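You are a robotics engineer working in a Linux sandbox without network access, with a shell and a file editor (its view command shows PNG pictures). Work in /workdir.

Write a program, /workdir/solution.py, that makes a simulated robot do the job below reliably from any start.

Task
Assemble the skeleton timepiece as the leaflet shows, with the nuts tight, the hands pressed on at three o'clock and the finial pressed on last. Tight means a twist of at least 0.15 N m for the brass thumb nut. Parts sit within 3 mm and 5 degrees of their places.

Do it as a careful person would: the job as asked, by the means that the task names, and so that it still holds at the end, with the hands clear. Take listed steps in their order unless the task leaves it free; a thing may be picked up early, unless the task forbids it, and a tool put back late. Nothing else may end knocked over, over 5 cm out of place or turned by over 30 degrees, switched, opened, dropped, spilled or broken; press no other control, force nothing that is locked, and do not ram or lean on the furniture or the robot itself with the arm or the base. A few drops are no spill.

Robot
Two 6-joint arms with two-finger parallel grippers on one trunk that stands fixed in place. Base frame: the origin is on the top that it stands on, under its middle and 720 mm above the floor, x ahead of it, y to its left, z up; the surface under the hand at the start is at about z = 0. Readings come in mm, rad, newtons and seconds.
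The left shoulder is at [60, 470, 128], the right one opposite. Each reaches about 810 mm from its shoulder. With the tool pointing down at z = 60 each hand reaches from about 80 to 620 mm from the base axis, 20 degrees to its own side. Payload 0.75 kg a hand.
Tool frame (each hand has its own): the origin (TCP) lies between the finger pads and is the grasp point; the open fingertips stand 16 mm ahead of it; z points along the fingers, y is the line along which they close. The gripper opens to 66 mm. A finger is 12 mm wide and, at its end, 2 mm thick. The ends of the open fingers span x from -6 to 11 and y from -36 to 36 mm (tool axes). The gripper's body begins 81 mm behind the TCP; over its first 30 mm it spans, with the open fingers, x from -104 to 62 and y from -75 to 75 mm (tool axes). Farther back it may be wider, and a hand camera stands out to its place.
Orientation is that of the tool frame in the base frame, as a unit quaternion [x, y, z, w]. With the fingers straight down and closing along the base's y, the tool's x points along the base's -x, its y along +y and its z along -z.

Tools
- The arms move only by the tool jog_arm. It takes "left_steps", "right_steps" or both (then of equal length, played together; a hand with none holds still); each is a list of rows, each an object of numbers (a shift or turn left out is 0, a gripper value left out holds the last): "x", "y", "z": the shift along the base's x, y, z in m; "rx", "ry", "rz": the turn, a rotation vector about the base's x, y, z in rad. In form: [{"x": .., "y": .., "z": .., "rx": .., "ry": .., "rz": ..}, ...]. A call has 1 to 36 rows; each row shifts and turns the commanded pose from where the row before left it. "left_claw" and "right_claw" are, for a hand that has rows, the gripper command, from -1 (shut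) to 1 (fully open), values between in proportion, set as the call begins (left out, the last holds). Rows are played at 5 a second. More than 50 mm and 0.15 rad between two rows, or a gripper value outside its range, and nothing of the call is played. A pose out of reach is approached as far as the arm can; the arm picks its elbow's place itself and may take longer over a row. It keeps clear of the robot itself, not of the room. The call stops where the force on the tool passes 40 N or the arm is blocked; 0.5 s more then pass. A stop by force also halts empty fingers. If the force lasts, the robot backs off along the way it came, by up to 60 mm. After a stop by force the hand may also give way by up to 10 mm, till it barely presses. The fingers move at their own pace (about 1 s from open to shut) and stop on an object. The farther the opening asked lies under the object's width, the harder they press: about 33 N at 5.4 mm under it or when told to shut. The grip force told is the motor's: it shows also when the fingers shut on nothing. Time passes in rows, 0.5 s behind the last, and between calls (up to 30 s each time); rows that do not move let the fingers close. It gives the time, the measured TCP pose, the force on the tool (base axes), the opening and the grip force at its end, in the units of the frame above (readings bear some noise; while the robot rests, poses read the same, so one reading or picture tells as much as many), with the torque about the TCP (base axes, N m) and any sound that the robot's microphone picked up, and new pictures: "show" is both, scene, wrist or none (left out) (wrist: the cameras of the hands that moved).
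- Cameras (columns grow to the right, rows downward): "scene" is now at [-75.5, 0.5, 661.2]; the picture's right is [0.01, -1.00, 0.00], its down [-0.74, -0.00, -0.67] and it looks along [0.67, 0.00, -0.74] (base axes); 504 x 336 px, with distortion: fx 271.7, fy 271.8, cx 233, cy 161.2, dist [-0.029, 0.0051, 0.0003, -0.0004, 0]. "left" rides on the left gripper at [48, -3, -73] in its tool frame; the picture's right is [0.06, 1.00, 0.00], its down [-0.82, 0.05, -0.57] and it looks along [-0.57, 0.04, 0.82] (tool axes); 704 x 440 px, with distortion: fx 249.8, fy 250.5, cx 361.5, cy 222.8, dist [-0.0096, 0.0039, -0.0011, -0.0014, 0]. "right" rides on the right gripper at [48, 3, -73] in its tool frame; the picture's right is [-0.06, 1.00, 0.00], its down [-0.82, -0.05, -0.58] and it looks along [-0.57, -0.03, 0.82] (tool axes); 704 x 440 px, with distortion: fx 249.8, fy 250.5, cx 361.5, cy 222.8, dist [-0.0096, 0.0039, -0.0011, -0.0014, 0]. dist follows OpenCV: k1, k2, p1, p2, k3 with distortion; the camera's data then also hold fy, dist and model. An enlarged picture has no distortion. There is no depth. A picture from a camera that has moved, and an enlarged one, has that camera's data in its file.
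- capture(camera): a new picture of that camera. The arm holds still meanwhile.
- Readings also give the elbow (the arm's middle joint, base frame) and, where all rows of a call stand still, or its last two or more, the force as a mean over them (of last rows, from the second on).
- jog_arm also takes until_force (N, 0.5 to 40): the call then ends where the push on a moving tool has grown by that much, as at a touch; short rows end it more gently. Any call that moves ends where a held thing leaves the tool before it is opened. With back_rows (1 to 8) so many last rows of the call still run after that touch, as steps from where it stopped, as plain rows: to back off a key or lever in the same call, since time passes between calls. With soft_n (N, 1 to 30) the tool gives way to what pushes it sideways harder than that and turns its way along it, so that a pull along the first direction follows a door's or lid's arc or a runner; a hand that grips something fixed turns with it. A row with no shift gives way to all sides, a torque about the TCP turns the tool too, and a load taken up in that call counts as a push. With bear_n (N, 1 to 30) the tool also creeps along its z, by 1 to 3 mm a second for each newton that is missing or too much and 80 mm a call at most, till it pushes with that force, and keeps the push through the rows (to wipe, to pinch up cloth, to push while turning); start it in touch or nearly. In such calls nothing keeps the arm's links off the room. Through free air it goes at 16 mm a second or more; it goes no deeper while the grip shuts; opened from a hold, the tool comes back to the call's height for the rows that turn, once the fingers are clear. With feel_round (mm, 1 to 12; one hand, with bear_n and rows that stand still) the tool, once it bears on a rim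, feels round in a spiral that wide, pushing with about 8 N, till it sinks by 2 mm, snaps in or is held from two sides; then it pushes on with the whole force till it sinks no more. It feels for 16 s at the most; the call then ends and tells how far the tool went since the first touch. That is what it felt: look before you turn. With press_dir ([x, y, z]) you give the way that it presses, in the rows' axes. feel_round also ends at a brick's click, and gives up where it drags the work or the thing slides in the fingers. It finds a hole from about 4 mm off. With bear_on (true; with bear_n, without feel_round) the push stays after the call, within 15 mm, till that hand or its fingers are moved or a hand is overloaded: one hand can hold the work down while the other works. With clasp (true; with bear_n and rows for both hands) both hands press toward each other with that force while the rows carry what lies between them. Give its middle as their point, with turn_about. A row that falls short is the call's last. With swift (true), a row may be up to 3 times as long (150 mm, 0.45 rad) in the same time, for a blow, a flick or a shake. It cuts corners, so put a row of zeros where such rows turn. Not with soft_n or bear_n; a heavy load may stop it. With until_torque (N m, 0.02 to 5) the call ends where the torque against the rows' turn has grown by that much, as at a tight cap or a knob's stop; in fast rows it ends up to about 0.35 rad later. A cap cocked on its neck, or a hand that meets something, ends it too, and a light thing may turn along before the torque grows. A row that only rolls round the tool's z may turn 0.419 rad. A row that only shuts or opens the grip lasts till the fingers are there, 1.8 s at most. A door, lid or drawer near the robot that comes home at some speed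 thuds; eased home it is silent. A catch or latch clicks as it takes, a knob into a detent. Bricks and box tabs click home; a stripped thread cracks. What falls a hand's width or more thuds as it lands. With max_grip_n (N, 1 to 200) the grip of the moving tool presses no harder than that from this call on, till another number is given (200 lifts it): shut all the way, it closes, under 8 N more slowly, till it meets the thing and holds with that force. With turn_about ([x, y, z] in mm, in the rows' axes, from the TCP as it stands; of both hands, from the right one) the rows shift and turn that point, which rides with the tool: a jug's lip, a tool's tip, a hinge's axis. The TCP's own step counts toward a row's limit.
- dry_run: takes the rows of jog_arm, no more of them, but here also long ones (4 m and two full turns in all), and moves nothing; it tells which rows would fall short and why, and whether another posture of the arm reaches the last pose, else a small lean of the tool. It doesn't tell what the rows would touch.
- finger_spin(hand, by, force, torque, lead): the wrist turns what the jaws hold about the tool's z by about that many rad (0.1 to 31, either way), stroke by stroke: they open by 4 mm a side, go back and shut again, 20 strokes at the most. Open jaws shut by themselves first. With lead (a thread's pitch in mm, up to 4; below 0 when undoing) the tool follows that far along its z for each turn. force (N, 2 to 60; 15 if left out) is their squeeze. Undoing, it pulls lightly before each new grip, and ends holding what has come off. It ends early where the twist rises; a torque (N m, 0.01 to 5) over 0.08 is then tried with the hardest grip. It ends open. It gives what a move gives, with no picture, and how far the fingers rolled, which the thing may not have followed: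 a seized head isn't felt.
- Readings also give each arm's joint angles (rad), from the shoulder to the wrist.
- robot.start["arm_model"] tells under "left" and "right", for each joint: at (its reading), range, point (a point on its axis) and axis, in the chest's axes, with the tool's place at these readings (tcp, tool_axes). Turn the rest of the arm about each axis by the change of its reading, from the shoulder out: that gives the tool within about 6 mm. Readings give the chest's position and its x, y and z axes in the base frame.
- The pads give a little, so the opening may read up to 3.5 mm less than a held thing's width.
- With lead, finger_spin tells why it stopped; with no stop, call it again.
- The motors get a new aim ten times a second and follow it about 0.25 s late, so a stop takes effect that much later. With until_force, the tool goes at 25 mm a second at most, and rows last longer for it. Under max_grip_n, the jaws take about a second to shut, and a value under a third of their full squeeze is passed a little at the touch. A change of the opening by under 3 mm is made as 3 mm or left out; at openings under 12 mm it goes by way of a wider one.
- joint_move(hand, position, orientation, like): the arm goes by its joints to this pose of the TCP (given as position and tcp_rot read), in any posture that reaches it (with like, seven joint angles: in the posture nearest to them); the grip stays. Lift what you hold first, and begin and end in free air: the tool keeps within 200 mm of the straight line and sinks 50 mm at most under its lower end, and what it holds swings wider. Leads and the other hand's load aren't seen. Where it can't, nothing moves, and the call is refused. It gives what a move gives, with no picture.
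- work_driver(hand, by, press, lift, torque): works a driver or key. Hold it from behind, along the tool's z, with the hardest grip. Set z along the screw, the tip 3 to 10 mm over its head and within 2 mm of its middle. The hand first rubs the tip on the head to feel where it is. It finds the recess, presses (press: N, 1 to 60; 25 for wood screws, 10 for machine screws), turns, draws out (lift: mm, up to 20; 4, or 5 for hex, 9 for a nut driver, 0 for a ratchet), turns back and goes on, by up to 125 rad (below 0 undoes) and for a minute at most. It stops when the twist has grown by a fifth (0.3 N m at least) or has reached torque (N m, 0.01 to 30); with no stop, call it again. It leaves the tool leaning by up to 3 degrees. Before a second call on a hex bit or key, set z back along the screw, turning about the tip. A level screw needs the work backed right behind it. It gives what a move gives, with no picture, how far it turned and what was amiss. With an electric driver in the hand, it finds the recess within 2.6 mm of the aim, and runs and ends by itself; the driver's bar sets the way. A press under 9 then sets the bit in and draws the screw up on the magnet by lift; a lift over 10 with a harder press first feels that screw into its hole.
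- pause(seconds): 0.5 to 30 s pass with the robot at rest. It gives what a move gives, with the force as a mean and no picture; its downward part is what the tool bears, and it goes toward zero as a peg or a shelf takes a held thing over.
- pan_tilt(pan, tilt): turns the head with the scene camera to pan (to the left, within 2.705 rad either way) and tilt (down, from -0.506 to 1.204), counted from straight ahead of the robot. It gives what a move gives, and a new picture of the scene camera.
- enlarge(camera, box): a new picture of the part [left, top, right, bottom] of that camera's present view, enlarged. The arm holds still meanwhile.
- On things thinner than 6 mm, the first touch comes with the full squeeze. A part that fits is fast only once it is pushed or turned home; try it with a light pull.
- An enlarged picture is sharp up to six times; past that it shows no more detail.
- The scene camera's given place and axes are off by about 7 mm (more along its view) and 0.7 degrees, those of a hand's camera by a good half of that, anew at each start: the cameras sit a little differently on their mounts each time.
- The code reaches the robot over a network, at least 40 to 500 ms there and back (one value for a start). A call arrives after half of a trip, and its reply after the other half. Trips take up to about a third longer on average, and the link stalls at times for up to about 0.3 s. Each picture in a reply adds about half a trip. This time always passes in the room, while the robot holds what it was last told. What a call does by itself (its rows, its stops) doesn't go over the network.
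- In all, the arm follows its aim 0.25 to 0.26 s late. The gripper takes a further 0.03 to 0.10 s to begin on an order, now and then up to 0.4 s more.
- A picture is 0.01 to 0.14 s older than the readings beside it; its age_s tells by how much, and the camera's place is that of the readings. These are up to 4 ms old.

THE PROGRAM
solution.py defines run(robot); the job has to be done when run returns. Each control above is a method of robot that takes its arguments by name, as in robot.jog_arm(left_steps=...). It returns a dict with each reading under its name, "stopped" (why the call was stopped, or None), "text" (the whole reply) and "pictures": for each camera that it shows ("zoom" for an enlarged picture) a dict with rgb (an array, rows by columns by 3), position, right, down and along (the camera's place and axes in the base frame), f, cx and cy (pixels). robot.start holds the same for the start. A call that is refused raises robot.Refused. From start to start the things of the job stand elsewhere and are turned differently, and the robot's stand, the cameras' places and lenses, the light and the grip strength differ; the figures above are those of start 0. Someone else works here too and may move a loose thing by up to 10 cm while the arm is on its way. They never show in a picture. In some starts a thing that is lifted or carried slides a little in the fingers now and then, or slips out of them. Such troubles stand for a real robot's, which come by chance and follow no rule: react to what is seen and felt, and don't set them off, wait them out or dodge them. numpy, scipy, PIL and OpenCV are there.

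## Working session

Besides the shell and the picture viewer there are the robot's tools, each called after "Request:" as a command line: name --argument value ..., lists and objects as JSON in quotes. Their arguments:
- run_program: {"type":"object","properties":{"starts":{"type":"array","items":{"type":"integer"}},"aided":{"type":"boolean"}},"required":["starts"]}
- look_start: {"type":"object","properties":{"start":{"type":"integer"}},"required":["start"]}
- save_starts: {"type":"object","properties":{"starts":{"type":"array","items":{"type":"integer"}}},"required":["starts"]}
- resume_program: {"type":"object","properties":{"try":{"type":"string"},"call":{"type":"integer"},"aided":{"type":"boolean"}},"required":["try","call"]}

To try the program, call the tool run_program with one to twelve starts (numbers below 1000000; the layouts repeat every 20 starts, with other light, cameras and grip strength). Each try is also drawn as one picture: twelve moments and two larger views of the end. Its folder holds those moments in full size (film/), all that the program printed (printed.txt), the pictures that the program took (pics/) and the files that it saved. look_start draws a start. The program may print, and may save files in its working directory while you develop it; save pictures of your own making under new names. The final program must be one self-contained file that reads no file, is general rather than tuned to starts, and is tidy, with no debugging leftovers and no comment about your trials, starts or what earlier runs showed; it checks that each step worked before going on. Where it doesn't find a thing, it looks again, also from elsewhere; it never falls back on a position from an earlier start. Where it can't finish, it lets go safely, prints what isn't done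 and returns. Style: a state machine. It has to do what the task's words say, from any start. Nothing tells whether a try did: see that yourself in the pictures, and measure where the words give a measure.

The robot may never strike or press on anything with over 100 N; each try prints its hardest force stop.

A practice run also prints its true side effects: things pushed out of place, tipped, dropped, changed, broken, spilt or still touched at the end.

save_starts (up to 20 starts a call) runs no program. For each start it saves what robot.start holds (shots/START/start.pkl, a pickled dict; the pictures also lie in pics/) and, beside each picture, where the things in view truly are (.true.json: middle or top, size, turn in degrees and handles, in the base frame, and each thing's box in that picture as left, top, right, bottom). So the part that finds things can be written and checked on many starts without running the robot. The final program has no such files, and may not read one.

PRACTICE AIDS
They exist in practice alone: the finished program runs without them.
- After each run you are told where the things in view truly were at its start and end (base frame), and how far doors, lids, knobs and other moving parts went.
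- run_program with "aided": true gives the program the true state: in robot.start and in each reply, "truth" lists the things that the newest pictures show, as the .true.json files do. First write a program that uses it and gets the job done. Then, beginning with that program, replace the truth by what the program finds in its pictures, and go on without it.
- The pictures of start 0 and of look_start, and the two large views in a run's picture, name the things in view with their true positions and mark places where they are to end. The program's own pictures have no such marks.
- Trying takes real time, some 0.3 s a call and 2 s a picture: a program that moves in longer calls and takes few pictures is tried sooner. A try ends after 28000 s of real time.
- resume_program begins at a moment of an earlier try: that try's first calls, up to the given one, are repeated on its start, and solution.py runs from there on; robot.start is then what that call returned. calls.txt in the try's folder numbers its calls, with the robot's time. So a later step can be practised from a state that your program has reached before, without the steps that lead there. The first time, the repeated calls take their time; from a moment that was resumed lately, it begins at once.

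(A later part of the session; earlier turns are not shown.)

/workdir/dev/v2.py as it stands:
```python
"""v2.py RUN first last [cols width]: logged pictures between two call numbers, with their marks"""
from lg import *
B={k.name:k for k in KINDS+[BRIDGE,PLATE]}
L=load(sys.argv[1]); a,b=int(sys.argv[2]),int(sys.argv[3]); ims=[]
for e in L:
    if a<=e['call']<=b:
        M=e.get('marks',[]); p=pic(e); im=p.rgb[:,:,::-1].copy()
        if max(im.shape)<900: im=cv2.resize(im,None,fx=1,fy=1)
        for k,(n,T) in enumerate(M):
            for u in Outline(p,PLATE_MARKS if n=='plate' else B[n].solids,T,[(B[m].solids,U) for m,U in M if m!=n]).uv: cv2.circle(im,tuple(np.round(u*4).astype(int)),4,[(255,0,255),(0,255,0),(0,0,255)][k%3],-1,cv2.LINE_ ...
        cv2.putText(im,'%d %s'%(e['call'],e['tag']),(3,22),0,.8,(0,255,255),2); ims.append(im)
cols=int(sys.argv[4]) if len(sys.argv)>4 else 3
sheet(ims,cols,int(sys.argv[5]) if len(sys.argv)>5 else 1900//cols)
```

```bash
cd /workdir; cat dev/lg.py; for f in runs/04[356]_start*/trace.txt; do awk -v f=$f '/ plate /{ z=$7; gsub(/\]/,"",z); if ($2=="plate" && (z>3.2||z<-3.2)) print f, $0}' $f; done | cut -c6-140; cd dev; python v2.py 046_start118 816 816 1 1400
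```

```text
import sys; sys.path.insert(0,'/workdir/dev')
import os; os.environ["OPENBLAS_NUM_THREADS"]="1"
from sol import *
import pickle,time,glob
np.set_printoptions(suppress=True,linewidth=170,precision=2)
def load(run):
    L=[]
    for n in sorted(glob.glob(f'/workdir/runs/{run}/log*.pkl')):
        f=open(n,'rb')
        while f.peek(1): L+=pickle.load(f)
    return L
def calls(run): return pickle.load(open(f'/workdir/runs/{run}/calls.pkl','rb'))
def pic(e):
    d=dict(e['data']); d['rgb']=cv2.imdecode(d['rgb'],1); p=Picture(d,e['camera']); p.blocked=cv2.imdecode(e['blocked'],0); return p
def draw(p,items=(),screens=(),text=''):
    im=p.rgb[:,:,::-1].copy()
    for k,(solids,T) in enumerate(items):
        for u in Outline(p,solids,T,screens).uv: cv2.circle(im,tuple(np.round(u*4).astype(int)),4,[(255,0,255),(0,255,0),(0,0,255)][k%3],-1,cv2.LINE_AA,2)
    cv2.putText(im,text,(3,22),0,.8,(0,255,255),2); return im
def sheet(ims,cols,w=400,name='m'):
    ims=[cv2.resize(i,(w,int(w*ims[0].shape[0]/ims[0].shape[1])),interpolation=cv2.INTER_AREA) for i in ims]
    while len(ims)%cols: ims.append(ims[0]*0)
    cv2.imwrite(f'/workdir/view/{name}.png',np.vstack([np.hstack(ims[i:i+cols]) for i in range(0,len(ims),cols)]))

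def plate_true(s):
    s%=20
    return pose([368 if s==18 else 418,-50 if s in(4,11) else 50 if s in(12,15) else 0,36])
043_start21/trace.txt #219 plate 0.69 452 [-1.2 -0.6 -0.3] [0.2 -0.3 0.1]
043_start21/trace.txt #382 plate 0.83 408 [0.1 -0.2 -0.8] [-0. -0. -0.]
043_start21/trace.txt #415 plate 0.95 184 [-2.2 -0.1 -0.7] [0.1 -0.2 0.2]
043_start21/trace.txt #476 plate 0.92 121 [-0.2 0. -0.9] [-0.1 0.1 -0.2]
043_start21/trace.txt #503 plate 0.95 302 [0.1 -0.2 -0.9] [-0. -0.1 -0. ]
043_start21/trace.txt #736 plate 0.96 286 [-1.3 0. -0.3] [-0.2 -0.2 -0.1]
043_start21/trace.txt #738 plate 0.90 132 [-0.1 0.2 -1.3] [0. -0.5 -0.2]
043_start21/trace.txt #849 plate 0.93 108 [-3. -0.1 -2.3] [0.1 -0.6 -0.1]
043_start21/trace.txt #1059 plate 0.68 102 [0.5 0.5 -0.9] [-0. -1.1 -0.1]
043_start21/trace.txt #1110 plate 0.85 167 [0.5 0.5 -1.6] [0.4 -0.2 -0. ]
043_start21/trace.txt #1130 plate 0.90 159 [-1. 0.1 -0.8] [0. -0. -0.2]
043_start22/trace.txt #146 plate 0.80 248 [-0.1 -0. -1.3] [-0.3 0.2 0.2]
043_start22/trace.txt #186 plate 0.77 191 [-0.9 -0.1 -0.1] [0.1 0. 0.2]
043_start22/trace.txt #206 plate 0.80 264 [-0.3 -1.2 -1.1] [-0.4 -0.1 0.3]
043_start22/trace.txt #237 plate 0.79 449 [-1.3 0.4 -0.5] [0.2 -0.3 0.4]
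043_start22/trace.txt #332 plate 0.94 382 [0.1 1. -1.2] [0.1 -0.1 0.4]
043_start22/trace.txt #365 plate 0.93 170 [-1.6 0.6 -1.5] [0.3 0.2 0.3]
043_start22/trace.txt #399 plate 0.92 449 [0. -0.9 -0.6] [0.2 -0.3 0.4]
043_start22/trace.txt #432 plate 0.90 305 [0.4 1.6 -0.6] [-0.2 -0.2 0.4]
043_start22/trace.txt #467 plate 0.78 102 [-0.3 -0.7 -1.4] [-0.3 -0. 0.2]
043_start22/trace.txt #633 plate 0.86 52 [-2.2 1.6 -1.8] [-0.1 -0.4 0.2]
043_start22/trace.txt #756 plate 0.96 70 [0.8 -0.7 -1.8] [-0.2 -0.1 0.3]
043_start22/trace.txt #770 plate 0.97 176 [-0.6 0.5 -1.1] [-0.3 -0.3 0.3]
043_start22/trace.txt #940 plate 0.97 121 [0.1 0. -0.8] [0.5 -0.9 0. ]
043_start22/trace.txt #950 plate 0.82 108 [0.3 -0.3 -0.9] [0.4 -0.7 0. ]
043_start22/trace.txt #971 plate 0.80 205 [-2.1 -0.8 -0.2] [0.3 -0.3 -0. ]
043_start22/trace.txt #1119 plate 1.00 238 [-0. 0.2 -1.3] [0.1 -0.6 0. ]
043_start24/trace.txt #208 plate 0.69 142 [-1. 0.6 -0.4] [-0.1 0. -0.2]
043_start24/trace.txt #266 plate 0.76 396 [0.8 0.2 -0.5] [-0.1 0.2 -0.3]
043_start24/trace.txt #329 plate 0.72 188 [-1.5 0.4 -0.6] [0. -0.2 -0.6]
043_start24/trace.txt #361 plate 0.92 324 [-0.3 -0.4 -1.1] [-0.1 -0. -0. ]
043_start24/trace.txt #397 plate 0.88 185 [0.7 0.8 -0.6] [0.1 0.4 -0. ]
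043_start24/trace.txt #403 plate 0.58 114 [-0.8 -0.1 -0.4] [-0.1 0.2 0.1]
043_start24/trace.txt #525 plate 0.92 74 [0.2 3.3 5.8] [-0. -0.5 -0.1]
043_start30/trace.txt #222 plate 0.89 190 [0.2 0.8 -1.6] [-0. 0.2 0.2]
043_start30/trace.txt #267 plate 0.85 285 [0. -0.2 -0.9] [-0.2 0. 0.1]
043_start30/trace.txt #281 plate 0.72 151 [0.4 0.1 -0.8] [0.2 -0.2 0. ]
043_start30/trace.txt #296 plate 0.84 479 [-1. -0.7 -0.2] [0.5 -0.5 0.2]
043_start30/trace.txt #425 plate 0.97 173 [-1.5 -0.9 -0.7] [0.7 -0.3 0.3]
043_start30/trace.txt #441 plate 0.52 52 [-0.4 -2.7 -1.2] [0.8 -0.4 0.2]
043_start30/trace.txt #591 plate 0.73 133 [-0.2 -0.4 -1.5] [0.1 -0.1 0.1]
043_start30/trace.txt #727 plate 0.90 56 [-2. -0.1 -1.3] [-0.2 -0.4 0.2]
043_start30/trace.txt #910 plate 0.55 40 [-0.6 -1.4 -1.8] [-0. 0.1 0.1]
043_start30/trace.txt #1306 plate 1.02 260 [0.5 0.1 -0.9] [0.6 0.4 0.2]
043_start30/trace.txt #1330 plate 0.93 245 [0.1 -1.1 -0.4] [0.2 0.2 -0. ]
043_start30/trace.txt #1341 plate 0.92 85 [-0.1 0.6 -0.8] [0.2 0.2 -0.2]
043_start32/trace.txt #161 plate 0.83 246 [-0.5 1.1 -1.2] [-0.4 0.1 -0.9]
043_start32/trace.txt #292 plate 0.88 192 [0.6 0.5 -0.8] [-0.1 0.1 -0.9]
043_start32/trace.txt #341 plate 0.83 257 [2.2 2.2 -0.6] [0.2 0.5 -1.1]
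043_start32/trace.txt #421 plate 0.97 352 [1. 0.9 -1.4] [-0. -0.1 -1. ]
043_start32/trace.txt #423 plate 0.99 290 [-1.1 0.4 -0.2] [-0.3 0.3 -1. ]
043_start32/trace.txt #431 plate 0.59 78 [-0.5 0.3 -0.5] [-0.5 0.2 -1.1]
043_start32/trace.txt #471 plate 0.59 54 [-0.6 0.3 -0.5] [0. -0.4 -0.7]
043_start32/trace.txt #485 plate 0.91 302 [2.5 1.1 -0.5] [0.4 0.6 -1.2]
043_start32/trace.txt #519 plate 1.10 263 [0.3 1.2 -1.8] [-0.2 -0.1 -0.9]
043_start32/trace.txt #549 plate 0.89 61 [0.2 1. 5.4] [0.1 -0.5 -1. ]
043_start32/trace.txt #551 plate 0.91 66 [1. 1.6 -0.2] [0.1 -0.2 -0.9]
043_start32/trace.txt #584 plate 0.59 130 [-0.2 -0.1 -0.1] [0. -0. -0.9]
043_start32/trace.txt #616 plate 0.83 552 [0.2 1. -1.1] [0.3 -0.2 -0.8]
043_start32/trace.txt #634 plate 0.83 551 [0.1 1.1 -0.9] [0.3 -0.1 -0.8]
043_start32/trace.txt #645 plate 0.74 126 [0.4 -0.1 3.5] [0.4 -0.5 -0.7]
043_start32/trace.txt #848 plate 1.01 280 [1.3 0.4 -2.2] [0.3 -0.3 -0.7]
043_start32/trace.txt #974 plate 0.98 129 [0.7 -1.2 -0.9] [0.6 -0.3 -0.9]
043_start32/trace.txt #1147 plate 1.03 151 [1.2 -2.3 -0.6] [-0.3 -0.1 -1.1]
043_start32/trace.txt #1204 plate 1.01 176 [0.8 0.5 -0.3] [-0.6 -0.2 -0.8]
043_start32/trace.txt #1216 plate 0.60 78 [-0.2 0.9 -2.5] [-0.7 -0.2 -0.7]
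043_start32/trace.txt #1295 plate 0.94 132 [1.2 -2.4 -0.3] [0.2 0. -1. ]
043_start32/trace.txt #1299 plate 0.80 147 [-0.8 1. -0.4] [0.1 -0.4 -1.2]
043_start32/trace.txt #1315 plate 0.99 128 [-0.8 -0.2 -0.4] [0.1 -0.4 -1.2]
043_start32/trace.txt #1380 plate 0.72 127 [3.2 1.4 -1.6] [0. 0. -0.8]
043_start33/trace.txt #175 plate 0.76 141 [0. 0.2 -0.9] [0. -0.2 0.6]
043_start36/trace.txt #215 plate 0.74 192 [-0.4 0.8 -0.2] [0.1 0.1 0.1]
043_start36/trace.txt #295 plate 0.85 173 [0.3 0.8 -0.6] [-0.3 -0.1 -0.4]
043_start36/trace.txt #329 plate 0.76 242 [0.2 -0.5 -0.9] [0.1 0. 0.2]
043_start36/trace.txt #401 plate 0.95 173 [2.1 1.1 -1.8] [-0.1 0.7 0.1]
043_start36/trace.txt #442 plate 0.55 113 [0.3 -0. -0.5] [-0.2 -0.3 -0.1]
043_start36/trace.txt #527 plate 0.85 545 [2.7 1.2 -1.6] [0.1 0.2 0.1]
043_start36/trace.txt #812 plate 0.92 142 [1.1 1.5 -0.5] [-0.5 0.3 0.3]
043_start36/trace.txt #992 plate 0.80 37 [-0.4 0. -1.2] [-0.4 1.1 0.1]
043_start36/trace.txt #1047 plate 0.99 148 [2.7 -0.4 -0.3] [0. 1. -0.1]
043_start36/trace.txt #1094 plate 0.63 91 [-0.9 -0.2 -0.6] [0.4 0.6 0.2]
043_start36/trace.txt #1154 plate 0.95 241 [-0.5 -0.3 -0.9] [0.5 -0.7 0.2]
043_start37/trace.txt #188 plate 0.81 289 [-0.1 0.4 -1.2] [0.2 -0.3 0.6]
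043_start37/trace.txt #357 plate 0.84 225 [0. -0.8 -0.3] [0.3 -0.3 0.5]
043_start37/trace.txt #391 plate 0.88 186 [0.2 0.1 -0.8] [0. -0.2 0.3]
043_start37/trace.txt #441 plate 0.60 123 [-0.3 0. -0.2] [0.5 -0.3 0.6]
043_start37/trace.txt #524 plate 0.94 203 [-1.6 -2. -3.1] [-0.1 -0.1 0.4]
043_start37/trace.txt #555 plate 0.94 70 [-0.3 0.2 4.1] [0.1 -0.9 0.4]
043_start37/trace.txt #557 plate 0.92 85 [-0.6 0.2 -0.9] [0. -1.1 0.4]
043_start37/trace.txt #565 plate 0.88 101 [-0. 0.3 -0.8] [-0. -0.8 0.4]
043_start37/trace.txt #573 plate 0.84 91 [-0.1 -0.3 -0.8] [0. -0.8 0.4]
043_start37/trace.txt #579 plate 0.74 554 [0.7 -1. -1.8] [-0. -0.4 0.5]
043_start37/trace.txt #850 plate 0.83 65 [0.6 -1. -4. ] [-0. -1.1 0.5]
043_start37/trace.txt #870 plate 0.89 90 [-0.5 -1.5 -0.4] [0.5 -0.9 0.4]
043_start37/trace.txt #1057 plate 0.87 133 [-0.3 1.9 -2.3] [0.2 -0.3 0.2]
043_start37/trace.txt #1122 plate 0.58 81 [-0.2 0.1 -0.1] [-0.1 -0.2 0.3]
043_start37/trace.txt #1129 plate 0.58 86 [1.5 -2.6 -2.2] [-0.5 -0. 0.2]
043_start37/trace.txt #1158 plate 0.36 151 [7.3 2.2 3.5] [0. -0.4 0.4]
043_start37/trace.txt #1172 plate 0.83 138 [3.4 -0.4 -0.8] [0.1 -0.8 11.9]
043_start37/trace.txt #1192 plate 0.86 146 [5.2 -0.8 -0.2] [0.1 -0.1 11.8]
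043_start37/trace.txt #1208 plate 0.86 142 [4.6 -1.7 -2.1] [-0. -0.5 11.7]
043_start37/trace.txt #1228 plate 0.81 141 [3.1 -1.3 -0.3] [-0.1 -0.2 12.3]
045_start44/trace.txt #186 plate 0.89 327 [-0.8 0.6 -0.6] [-0.2 0. 0.1]
045_start44/trace.txt #215 plate 0.79 478 [-0.6 1.4 -1.3] [0.3 -0.1 0.1]
045_start44/trace.txt #436 plate 1.00 226 [-0.3 1.3 -1.5] [0.4 -0.3 0.1]
045_start44/trace.txt #531 plate 1.01 369 [-0.1 -0.7 -1.1] [0.1 -0.2 0.1]
045_start44/trace.txt #605 plate 0.96 200 [-0.8 0.9 -0.9] [-0.1 -0.7 0.1]
045_start44/trace.txt #718 plate 0.87 116 [-1.1 0.5 -0.4] [-0.4 -0.6 0.3]
045_start44/trace.txt #736 plate 0.91 365 [-0. 0.1 -1.2] [0.2 0. 0.2]
045_start44/trace.txt #879 plate 0.93 147 [-1. 0.7 -1.5] [0.1 -0.7 0.1]
045_start44/trace.txt #946 plate 0.95 169 [-1.2 1.6 -1.9] [0.3 -0.2 0.4]
045_start44/trace.txt #1074 plate 0.94 128 [-0.2 0.4 -1.6] [0.1 -0.4 0.2]
045_start44/trace.txt #1123 plate 0.87 221 [0.3 1.3 -1.3] [0. -0.3 0.2]
045_start44/trace.txt #1253 plate 0.90 350 [0.8 1. -0.7] [-0.1 0. 0.1]
045_start54/trace.txt #283 plate 0.94 272 [-0.5 -2. -2.6] [-0.4 -0. 0.4]
045_start54/trace.txt #432 plate 0.99 215 [-1. -0.8 -1.2] [0.2 0.1 0.2]
045_start54/trace.txt #448 plate 0.66 124 [-0.8 0.4 -0.2] [0.2 -0.1 0.2]
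045_start54/trace.txt #490 plate 0.92 456 [-0.9 -0.3 -1.7] [0. -0.3 0.2]
045_start54/trace.txt #528 plate 0.99 292 [-1.1 0.9 -2.4] [-0. -0.4 0.3]
045_start54/trace.txt #583 plate 0.83 129 [-1.2 0.2 -0.3] [-0. 0. 0.2]
045_start54/trace.txt #610 plate 0.83 432 [-0.5 0.2 -1.6] [-0.1 -0. 0.1]
045_start54/trace.txt #774 plate 0.94 341 [-0.7 -0.7 -1.8] [0.1 -0.4 0.2]
045_start54/trace.txt #967 plate 0.97 185 [-1.2 -0.4 -1.9] [0. -0.6 0.1]
045_start54/trace.txt #1114 plate 0.86 51 [0.5 -0.5 -1.6] [-0. 0.3 0.2]
045_start54/trace.txt #1130 plate 0.92 119 [-1.6 0.2 -1.3] [-0.1 -0.1 0. ]
045_start54/trace.txt #1169 plate 0.92 226 [-1.9 -1.3 -1.6] [0.3 -0.3 -0.1]
045_start54/trace.txt #1237 plate 1.04 346 [-0.4 -1.9 -0.6] [-0.3 -0.3 0.2]
045_start54/trace.txt #1277 plate 0.92 304 [-1.5 -0.6 -1.2] [-0. 0. 0.]
045_start55/trace.txt #152 plate 0.87 225 [-0.1 0.8 -0.5] [-0. -0.1 0.2]
045_start55/trace.txt #298 plate 0.80 471 [0. 0.4 -0.9] [0. 0.2 -0. ]
045_start55/trace.txt #336 plate 0.76 330 [0.1 0.6 -1.1] [-0.2 0.1 -0.2]
045_start55/trace.txt #480 plate 0.83 250 [-3.1 -2.4 -0.5] [-0.3 0.8 -0.2]
045_start55/trace.txt #638 plate 0.85 442 [0.9 0.4 -0.3] [-0.1 -0.2 -0. ]
045_start55/trace.txt #777 plate 0.90 352 [0.9 -0.3 -0.7] [0.4 -0.3 -0.2]
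045_start55/trace.txt #880 plate 0.83 73 [0.6 -0.4 -2.7] [-0.2 -0.2 -0.3]
045_start55/trace.txt #1037 plate 0.92 111 [3.4 -0.8 -0.3] [0.2 -0.1 -0.6]
045_start55/trace.txt #1076 plate 0.94 242 [0.5 2.2 -0.5] [-0.6 -0.6 -0.1]
045_start55/trace.txt #1129 plate 0.90 226 [0.6 0.9 -0.6] [0. -0.6 -0. ]
045_start55/trace.txt #1194 plate 0.99 342 [0.8 0.7 -0.4] [-0.1 -0.7 0. ]
045_start55/trace.txt #1263 plate 0.91 188 [-1.7 0.3 -0.7] [-0.2 0.1 0.3]
045_start58/trace.txt #143 plate 0.91 287 [-0.5 0.5 -1.6] [0.1 -0.4 0.4]
045_start58/trace.txt #260 plate 0.87 267 [-0.6 0.4 -1.8] [-0.2 -0.1 0.3]
045_start58/trace.txt #297 plate 0.78 419 [-0.7 -0. -0.8] [-0.6 -0.1 0.3]
045_start58/trace.txt #339 plate 0.86 266 [-0.9 -0.2 -0.7] [-0.2 -0.2 0.2]
045_start58/trace.txt #376 plate 0.83 362 [-1.4 0.6 -1.9] [0.1 0.1 0.4]
045_start58/trace.txt #394 plate 0.86 196 [-0.3 0.4 -1.2] [0.3 0.1 0.3]
045_start58/trace.txt #451 plate 0.96 242 [0.5 -0.1 -0.9] [0.7 0.3 0.5]
045_start58/trace.txt #525 plate 0.91 462 [-0.7 -0.6 -0.9] [0.5 -0.3 0.3]
045_start58/trace.txt #560 plate 1.04 251 [0.8 -1. -0.8] [0.1 -0.2 0.3]
045_start58/trace.txt #568 plate 0.86 210 [-0.3 -0.9 -0.9] [-0.2 0.2 0.3]
045_start58/trace.txt #597 plate 0.90 102 [0. -0.1 -1.1] [-0.1 0.5 0.3]
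045_start58/trace.txt #644 plate 0.67 581 [5.4 -5.4 -8. ] [-0.5 0.9 0.2]
045_start58/trace.txt #654 plate 0.67 660 [-0. -1.1 -0.1] [0.1 -0.2 0.5]
045_start58/trace.txt #668 plate 0.85 143 [-0.5 0.1 -1.4] [0. -0.1 0.4]
045_start58/trace.txt #701 plate 0.78 167 [-1.4 -0.9 -2.2] [-0. -0.1 0.6]
045_start58/trace.txt #735 plate 0.73 419 [0.9 -0.6 -0.5] [0.1 0.3 0.2]
045_start58/trace.txt #891 plate 0.93 53 [1.4 0.2 -1.3] [0.4 0.1 0.6]
045_start58/trace.txt #1044 plate 0.97 185 [0. -1.8 -0.8] [0.1 -0.1 0.4]
045_start58/trace.txt #1176 plate 0.92 127 [0.6 -1.5 -0.2] [0.3 0. 0.3]
045_start58/trace.txt #1261 plate 0.95 177 [0.2 -2.3 -0.5] [0.5 0.2 0.5]
045_start59/trace.txt #153 plate 0.85 298 [-0.5 1.1 -0.4] [0. -0.3 -0.3]
045_start59/trace.txt #211 plate 0.68 496 [0.1 -0.5 -0.9] [-0. -0.1 -0.3]
045_start59/trace.txt #357 plate 0.92 369 [1. -0.7 -1.4] [-0.2 0.1 -0.5]
045_start59/trace.txt #456 plate 0.93 460 [-1. 0.9 -1.5] [0.1 -0.4 -0.3]
045_start59/trace.txt #485 plate 0.91 314 [-0.2 -0.4 -1.4] [0.2 0. -0.4]
045_start59/trace.txt #526 plate 0.94 101 [1.3 0.4 -0.2] [-0.2 0.3 -0.3]
045_start59/trace.txt #553 plate 0.82 657 [1.3 0.8 -0.4] [0. 0.2 -0.2]
045_start59/trace.txt #705 plate 0.94 346 [4.2 1.6 -1.5] [0.2 0.1 -0.5]
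045_start59/trace.txt #846 plate 0.99 159 [3.7 1.8 -0.7] [0.1 0. -0.6]
045_start59/trace.txt #852 plate 0.87 106 [-1.2 -1.1 -2.3] [-0.1 0.2 -0.6]
045_start59/trace.txt #1056 plate 0.95 186 [1.4 1.1 -0.1] [-0.1 0.3 -0.6]
045_start59/trace.txt #1058 plate 0.98 136 [1. 0.6 -0.3] [-0.1 0.2 -0.4]
045_start59/trace.txt #1087 plate 1.01 192 [-0.9 0.5 -1.1] [0.2 0.3 -0.5]
045_start59/trace.txt #1101 plate 1.00 180 [-0.1 -0.1 -1.1] [0. 0.3 -0.5]
045_start72/trace.txt #156 plate 0.86 227 [-0.6 1. -0.9] [0. -0.2 -0.3]
045_start72/trace.txt #180 plate 0.81 400 [-0.9 0.2 -0.8] [0.1 -0. -0.4]
045_start72/trace.txt #209 plate 0.86 217 [-0.9 0.3 -1.1] [-0.3 -0.1 -0.4]
045_start72/trace.txt #251 plate 0.79 312 [-0.6 0. -0.9] [0. 0.2 -0.6]
045_start72/trace.txt #287 plate 0.84 423 [-1.3 0.9 -1.4] [-0.2 -0. -0.6]
045_start72/trace.txt #326 plate 0.78 338 [-1.6 0.6 -1.2] [-0. -0.2 -0.2]
045_start72/trace.txt #361 plate 0.95 316 [-0.5 0.5 -2.3] [-0.2 0.2 -0.4]
045_start72/trace.txt #375 plate 0.72 97 [-1. -0. -0.1] [-0.1 -0.2 -0.6]
045_start72/trace.txt #394 plate 0.97 211 [0.7 1.1 -0.7] [0.5 -0.2 -0.3]
045_start72/trace.txt #444 plate 0.95 403 [-1.8 -0.2 -1.9] [-0.8 -0.2 -0.3]
045_start72/trace.txt #487 plate 1.05 251 [1.6 1.8 -1.1] [-0.2 -0.1 -0.6]
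045_start72/trace.txt #520 plate 0.90 102 [2.7 1.6 -0.8] [0.1 0.3 -0.6]
045_start72/trace.txt #585 plate 0.88 412 [2.1 1.6 -0.5] [-0.1 -0.2 -0.5]
045_start72/trace.txt #721 plate 0.91 74 [3.6 2.3 -0.9] [-0.3 0. -0.4]
045_start72/trace.txt #735 plate 0.95 355 [2.5 1.4 -1.7] [0.1 -0.3 -0.5]
045_start72/trace.txt #873 plate 0.92 116 [1. 2.2 -0.8] [-0.2 -0.7 -0.5]
045_start72/trace.txt #1108 plate 0.95 206 [1.7 3.2 -0.8] [-0.5 -0.3 -0.7]
045_start72/trace.txt #1164 plate 0.97 193 [2.8 1.2 -1.2] [0.2 -0.2 -0.5]
045_start72/trace.txt #1220 plate 0.95 345 [2.2 2.7 -0.9] [-0.1 -0.4 -0.6]
045_start72/trace.txt #1252 plate 0.83 336 [2. 1.9 -0.4] [-0.1 0.3 -0.6]
045_start73/trace.txt #178 plate 0.71 123 [0.1 0.5 -0.9] [-0.1 -0.8 0.6]
045_start73/trace.txt #293 plate 0.83 323 [-0.8 -0.2 -1.4] [-0.4 0.1 0.5]
045_start73/trace.txt #326 plate 0.77 533 [-0.4 1.4 -1.1] [0.4 -0.4 0.6]
045_start73/trace.txt #353 plate 0.76 446 [-0.2 0.1 -0.8] [-0.3 0.3 0.5]
045_start73/trace.txt #442 plate 0.95 330 [-0.2 -1. -0.9] [-0. 0. 0.5]
045_start73/trace.txt #500 plate 0.60 63 [0.1 0.6 -0.4] [0.8 -0.5 0.6]
045_start73/trace.txt #562 plate 1.04 286 [0.1 -1.1 -0.9] [0.1 -0.1 0.5]
045_start73/trace.txt #596 plate 0.92 90 [-0.3 0.1 -1.2] [-0. 0.4 0.5]
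045_start73/trace.txt #650 plate 0.79 155 [-1.4 -0.1 -1.2] [0. 0.2 0.5]
045_start73/trace.txt #800 plate 0.91 345 [-0.2 -0.1 -1.5] [0.2 -0.1 0.6]
045_start73/trace.txt #929 plate 0.91 348 [3.7 1.1 -1.3] [0.3 -0.3 0.6]
045_start73/trace.txt #1040 plate 0.80 83 [2.2 0.9 -0.8] [-0.1 -0.5 0.7]
045_start73/trace.txt #1058 plate 0.93 161 [3.8 -0.4 -0.4] [0.4 -0.5 0.6]
045_start73/trace.txt #1219 plate 0.87 155 [5.1 0.8 -0.7] [0.3 -0.3 0.7]
045_start73/trace.txt #1248 plate 0.91 197 [5.8 3. -0.5] [0.1 -0.3 0.7]
045_start73/trace.txt #1331 plate 0.90 336 [6. -3.2 -0.4] [-0.2 0.2 0.9]
045_start77/trace.txt #175 plate 0.84 237 [-1.2 -0.1 -1.4] [-0. -0.3 0.3]
045_start77/trace.txt #211 plate 0.77 248 [0.1 -0. -0.8] [0. 0.2 0.5]
045_start77/trace.txt #240 plate 0.66 454 [-0.6 0.8 -1.5] [-0.1 -0.1 0.4]
045_start77/trace.txt #278 plate 0.78 463 [-0.3 0.7 -2.8] [0.1 -0.2 0.4]
045_start77/trace.txt #360 plate 0.83 234 [-0.5 1.5 -1.2] [0.4 -0. 0.4]
045_start77/trace.txt #414 plate 0.93 237 [-0. -0.4 -1.1] [0.2 0.1 0. ]
045_start77/trace.txt #441 plate 0.92 179 [-1.3 1.1 -2.3] [0.2 -0.2 0.4]
045_start77/trace.txt #493 plate 0.92 477 [-0.2 0.2 -1.3] [0.2 -0. 0.3]
045_start77/trace.txt #523 plate 0.98 339 [3.5 3.4 5.8] [0.6 -0.5 0.1]
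045_start77/trace.txt #527 plate 0.55 234 [-0.9 -1.4 -0.5] [0.5 -0.5 0.4]
045_start77/trace.txt #529 plate 0.56 240 [0.1 -0.7 -2.1] [-0.2 -0.9 0.4]
045_start77/trace.txt #533 plate 0.49 216 [-0.1 -0.3 -0.4] [-0.3 -1.3 0.3]
045_start77/trace.txt #535 plate 0.57 197 [-1.1 0.4 -1.3] [-0.3 -1.4 0.2]
045_start77/trace.txt #558 plate 0.89 85 [-0.4 -0.5 -1.3] [-0.1 -0. 0.1]
045_start77/trace.txt #593 plate 0.72 622 [1.8 1.3 -0.1] [0.1 0.2 0.3]
045_start77/trace.txt #764 plate 0.85 57 [-1.3 2.2 -0.5] [-0.3 0.4 0.5]
045_start77/trace.txt #780 plate 0.90 362 [-0.9 -0.1 -2.4] [0.2 0. 0.2]
045_start77/trace.txt #889 plate 0.94 130 [0.8 -1.2 -1.9] [0.3 0.4 0.4]
045_start77/trace.txt #903 plate 0.94 219 [1.4 -0. -1.4] [-0.2 0.3 0.4]
045_start77/trace.txt #1051 plate 0.84 38 [0.4 0. -0.9] [-0.1 0.9 0.4]
045_start77/trace.txt #1122 plate 0.90 186 [-1.7 1.2 -1.1] [-0.4 0.3 0.2]
045_start77/trace.txt #1156 plate 0.58 133 [0.9 -0.9 -0.2] [-0.2 -0. 0.2]
045_start77/trace.txt #1196 plate 0.98 285 [-1.4 0.8 -1.2] [-0.2 0.1 0.3]
046_start105/trace.txt #146 plate 0.87 291 [-0.3 0.5 -0.9] [0. -0.3 0.1]
046_start105/trace.txt #274 plate 0.84 504 [-1.1 0.9 -1.2] [0.1 -0.4 0.2]
046_start105/trace.txt #430 plate 0.97 220 [-0.4 1. -0.7] [0.1 -0.3 0.2]
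046_start105/trace.txt #551 plate 0.82 123 [0.2 -0.6 -1.3] [0.1 0.1 -0.1]
046_start105/trace.txt #721 plate 0.85 118 [-0.9 -0.4 -0.5] [0.4 0.1 0.1]
046_start105/trace.txt #736 plate 0.92 346 [-0.4 -0. -0.8] [0.3 0.5 0.1]
046_start105/trace.txt #857 plate 0.89 149 [-0.4 -0. 3.7] [0.4 -0.6 0. ]
046_start105/trace.txt #1063 plate 0.81 214 [0.7 1.2 -0.1] [-0.1 0.1 0.1]
046_start107/trace.txt #222 plate 0.67 505 [-1.1 -1.1 -0.4] [0.2 -0.3 0.1]
046_start107/trace.txt #253 plate 0.78 591 [-0.8 -1.1 -0.7] [0.2 -0.4 0.1]
046_start107/trace.txt #323 plate 0.67 305 [0.6 0.1 -0.9] [0.2 0.3 -0. ]
046_start107/trace.txt #396 plate 0.86 230 [-1. -0.3 -0.3] [-0.1 -0.2 0.1]
046_start107/trace.txt #412 plate 0.63 71 [-0.4 0.5 -0.8] [0.2 -0.3 0.3]
046_start107/trace.txt #429 plate 0.93 375 [-1. -1.2 -1.5] [-0.4 -0.4 0.1]
046_start107/trace.txt #519 plate 0.89 98 [-0.1 -0.8 -1.3] [0.2 -0.3 -0.1]
046_start107/trace.txt #521 plate 0.93 106 [-0.5 0.9 -0.5] [-0.1 -0.7 -0. ]
046_start107/trace.txt #722 plate 0.91 340 [0.4 -0. -1.1] [0.1 0.5 0. ]
046_start107/trace.txt #1020 plate 0.89 80 [0.5 -1.6 -0.4] [0.1 0.6 -0. ]
046_start107/trace.txt #1034 plate 0.93 130 [1. 0.5 -0.7] [-0.4 0.4 -0. ]
046_start107/trace.txt #1088 plate 0.87 233 [-0.1 -0.4 -0.9] [-0. -0.1 -0. ]
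046_start107/trace.txt #1111 plate 0.72 134 [0.6 1.3 -0.1] [0.1 -0.5 -0.1]
046_start107/trace.txt #1166 plate 0.85 337 [0.6 -0. -0.9] [-0.1 0.2 -0.1]
046_start108/trace.txt #159 plate 0.84 287 [-1. 0.1 -0.9] [-0. -0. -0.7]
046_start108/trace.txt #223 plate 0.80 312 [-0.8 -1.1 -0.8] [-0.3 0.1 -0.7]
046_start108/trace.txt #254 plate 0.86 524 [-1.9 0.5 -0.7] [-0.1 -0.3 -0.7]
046_start108/trace.txt #354 plate 0.93 383 [-0.1 -0.3 -1.8] [-0.1 -0. -0.7]
046_start108/trace.txt #391 plate 0.96 193 [-2.6 0.8 -1.8] [-0.1 -0.1 -0.8]
046_start108/trace.txt #403 plate 0.59 60 [-0.1 0.5 -0.3] [-0.4 -0.2 -0.7]
046_start108/trace.txt #480 plate 0.96 328 [-0.2 -1. -0.9] [0.2 -0.2 -0.8]
046_start108/trace.txt #653 plate 0.74 378 [-1.6 -0.5 -1.2] [0.1 0.5 -0.9]
046_start108/trace.txt #781 plate 0.87 70 [-3.5 1.2 -1.3] [-0.1 0.5 -0.5]
046_start108/trace.txt #798 plate 0.91 356 [-0.2 -0.4 -1.1] [0.1 0. -0.7]
046_start108/trace.txt #909 plate 0.92 138 [-1.4 -0.6 -1.8] [-0.2 -0.1 -0.7]
046_start108/trace.txt #925 plate 0.96 190 [-1.4 -0.4 -2.2] [-0.3 -0.1 -0.6]
046_start108/trace.txt #1097 plate 0.81 77 [0.2 0.8 -2.1] [-0.2 0.9 -0.8]
046_start108/trace.txt #1141 plate 0.96 184 [-0.8 -0.7 -0.7] [-0.2 0.5 -0.9]
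046_start108/trace.txt #1250 plate 0.93 158 [3.8 2.6 -1.1] [-0.2 0.3 -0.8]
046_start108/trace.txt #1308 plate 1.01 181 [3.2 2.6 -0.9] [0.2 0.4 -0.9]
046_start108/trace.txt #1449 plate 0.88 342 [3.8 3. -1.3] [-0.1 0.2 -0.8]
046_start109/trace.txt #144 plate 0.82 324 [-1.5 0. -1.5] [0. -0.2 -0. ]
046_start109/trace.txt #211 plate 0.80 157 [-0.8 -0.4 -0.2] [-0. -0.1 -0.3]
046_start109/trace.txt #233 plate 0.78 337 [-1.3 -0.4 -1.7] [-0.1 0.2 -0.1]
046_start109/trace.txt #281 plate 0.78 602 [-0.8 1.1 -1.8] [0.4 -0.4 0. ]
046_start109/trace.txt #344 plate 0.70 363 [-0.9 -0.6 -0.8] [0.1 0.3 -0.2]
046_start109/trace.txt #382 plate 0.97 413 [0.6 -1. -0.7] [0.2 0.1 -0.1]
046_start109/trace.txt #415 plate 0.91 272 [-1. 0.9 -1.7] [0.7 -0.6 -0.1]
046_start109/trace.txt #417 plate 0.80 185 [-0.8 -0.1 -0.4] [1. -0.8 -0.2]
046_start109/trace.txt #484 plate 1.02 291 [1. -1.5 -0.6] [0.3 0.2 -0.2]
046_start109/trace.txt #515 plate 0.82 125 [-1. -0.3 -1.8] [-0.1 0.1 -0. ]
046_start109/trace.txt #684 plate 0.90 71 [-0.7 1.2 -1.1] [0.3 -0. 0. ]
046_start109/trace.txt #701 plate 0.92 335 [-0.3 0.2 -1.2] [0.1 -0.1 -0.1]
046_start109/trace.txt #973 plate 0.84 104 [1.3 0.9 -0.5] [-0.8 0.1 -0.4]
046_start109/trace.txt #987 plate 0.92 163 [0.5 0.7 -0.8] [-0.1 0. 0.1]
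046_start109/trace.txt #1014 plate 0.89 229 [0.6 0.2 -0.9] [0.2 -0.2 0. ]
046_start109/trace.txt #1089 plate 0.86 331 [0.6 0.4 -0.9] [-0.2 0.2 0. ]
046_start111/trace.txt #154 plate 0.78 251 [0.2 -0.1 -0.8] [0.2 -0.5 -0. ]
046_start111/trace.txt #205 plate 0.80 158 [-0.2 -1.3 -0.2] [0. -0. -0.2]
046_start111/trace.txt #261 plate 0.75 500 [-1.1 -0.6 -0.2] [-0.5 0. -0.1]
046_start111/trace.txt #424 plate 0.94 227 [-0.2 -0.1 -1.6] [0.2 -0.2 -0. ]
046_start111/trace.txt #479 plate 0.91 471 [-0.6 -0.8 -0.1] [0. -0. -0.1]
046_start111/trace.txt #481 plate 0.86 145 [-0.1 0.3 -0.9] [0.2 -0.1 -0.2]
046_start111/trace.txt #585 plate 0.75 653 [-0.3 -0.2 -0.9] [-0.2 0.1 -0.1]
046_start111/trace.txt #722 plate 0.77 135 [0.5 -0.4 -1.5] [0.4 0.1 -0.1]
046_start111/trace.txt #854 plate 0.89 70 [-0.4 -1. -0.5] [0.2 -0.2 -0.2]
046_start111/trace.txt #870 plate 1.02 184 [0.4 -0.9 -0.3] [0.2 -0.1 -0. ]
046_start111/trace.txt #996 plate 0.53 48 [-0. -0. 4.9] [-0.3 -0.2 -0.1]
046_start111/trace.txt #1098 plate 0.90 221 [0.9 0. -0.5] [-0. 0.3 0. ]
046_start112/trace.txt #160 plate 0.87 232 [-0.6 1.1 -0.7] [-0.1 -0.3 -0.6]
046_start112/trace.txt #324 plate 0.76 317 [-0.9 0.1 -0.5] [-0. -0.1 -0.3]
046_start112/trace.txt #380 plate 0.95 434 [-0.7 0.8 -1.8] [-0. -0.1 -0.6]
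046_start112/trace.txt #466 plate 1.01 455 [-0.6 0.4 -1.2] [-0.8 -0.1 -0.5]
046_start112/trace.txt #515 plate 1.01 326 [1.2 2.6 -1.5] [-0.2 0. -0.7]
046_start112/trace.txt #544 plate 0.92 103 [1.6 2.4 -0.5] [-0.3 -0. -0.8]
046_start112/trace.txt #626 plate 0.84 411 [1.5 2. -0.1] [-0.2 0.1 -0.7]
046_start112/trace.txt #735 plate 0.79 154 [1.5 1. -1.1] [0.2 -0.1 -0.7]
046_start112/trace.txt #755 plate 0.90 356 [3.4 0.9 -1.2] [0.1 0.1 -0.6]
046_start112/trace.txt #866 plate 0.94 110 [3.3 1. -1.6] [-0. -0.2 -0.6]
046_start112/trace.txt #882 plate 0.95 163 [1.7 4. -0.5] [0.4 0.1 -0.2]
046_start112/trace.txt #1034 plate 1.04 114 [1.2 3.5 -2.1] [-0.2 -0. -0.3]
046_start112/trace.txt #1153 plate 0.95 167 [2.4 1.5 -1.2] [-0.1 0. -0.6]
046_start112/trace.txt #1241 plate 0.95 271 [2.8 2.1 -0.5] [-0.2 -0.1 -0.7]
046_start112/trace.txt #1277 plate 0.85 303 [-0.3 0.9 -0.2] [0.4 -0.3 -0.4]
046_start112/trace.txt #1297 plate 0.79 166 [1.2 0.1 -0.9] [0.5 0.1 -0.2]
046_start117/trace.txt #155 plate 0.87 263 [-0.3 0.3 -0.9] [0.1 0.2 0.5]
046_start117/trace.txt #282 plate 0.81 564 [-1. 0.1 -0.7] [0.3 -0.6 0.5]
046_start117/trace.txt #431 plate 0.97 199 [-1.8 0.4 -1.1] [0.1 -0.4 0.4]
046_start117/trace.txt #491 plate 0.80 180 [-0.1 0.2 -0.9] [0. 0. 0.3]
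046_start117/trace.txt #525 plate 0.96 310 [-1. 0. -0.8] [-0.1 -0.3 0.1]
046_start117/trace.txt #561 plate 0.90 90 [0.5 -0.3 -1.3] [-0.2 0.2 0.3]
046_start117/trace.txt #706 plate 0.78 120 [0.2 -1. -1.7] [0.5 0.3 0.2]
046_start117/trace.txt #723 plate 0.88 338 [0.7 -0.4 -0.8] [0.1 0.5 0.3]
046_start117/trace.txt #843 plate 0.89 152 [-0.3 -0. -1.9] [-0.1 0.4 0.3]
046_start117/trace.txt #860 plate 0.93 194 [0.3 -0.5 -1.4] [-0.3 0.2 0.4]
046_start117/trace.txt #1027 plate 0.85 38 [0.2 0. -0.8] [-0. 0.6 0.3]
046_start117/trace.txt #1072 plate 0.92 205 [0.9 -0.5 -0.7] [-0.1 0.6 0.1]
046_start117/trace.txt #1133 plate 0.96 198 [-1.2 -0.6 -1.3] [0.2 -0.4 0.3]
046_start117/trace.txt #1265 plate 1.02 339 [-0.6 -1.5 -0.5] [0.4 0.1 0.4]
046_start117/trace.txt #1298 plate 0.80 342 [-0.4 -0.2 -0.8] [-0.1 0.1 0.2]
046_start118/trace.txt #142 plate 0.81 275 [-0.4 0.9 -1.2] [-0.2 0. 0.3]
046_start118/trace.txt #198 plate 0.77 209 [-0.8 0.1 -1.4] [-0.4 -0.2 0.6]
046_start118/trace.txt #237 plate 0.78 226 [-0.6 0. -1.4] [-0. 0.1 0.5]
046_start118/trace.txt #270 plate 0.76 365 [-0.9 0.2 -0.8] [0. -0. 0.6]
046_start118/trace.txt #301 plate 0.82 301 [-1.2 0.1 -1.3] [0. 0.1 0.5]
046_start118/trace.txt #340 plate 0.85 311 [-0.4 -0.5 -1.4] [-0.1 -0.4 0.6]
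046_start118/trace.txt #376 plate 0.87 142 [1.3 0.2 -0.5] [0.4 0.2 0.5]
046_start118/trace.txt #461 plate 1.01 252 [-1.1 -0.7 -0.8] [-0.1 -0.6 0.5]
046_start118/trace.txt #493 plate 0.89 82 [-0.4 -0.6 -1.3] [-0.2 0.2 0.4]
046_start118/trace.txt #538 plate 0.72 240 [0.3 -1.4 -1.7] [-0.1 -0.4 0.6]
046_start118/trace.txt #660 plate 0.91 335 [0.3 -0.6 -0.9] [-0. 0.1 0.7]
046_start118/trace.txt #801 plate 0.87 129 [0.9 -0.3 3.8] [0.3 -0.9 0.6]
046_start118/trace.txt #816 plate 0.90 256 [-1.1 1.3 6.6] [0.2 -1. 0.5]
046_start118/trace.txt #864 plate 0.81 25 [2.4 -0. -0.7] [-0.1 0.6 0.4]
```

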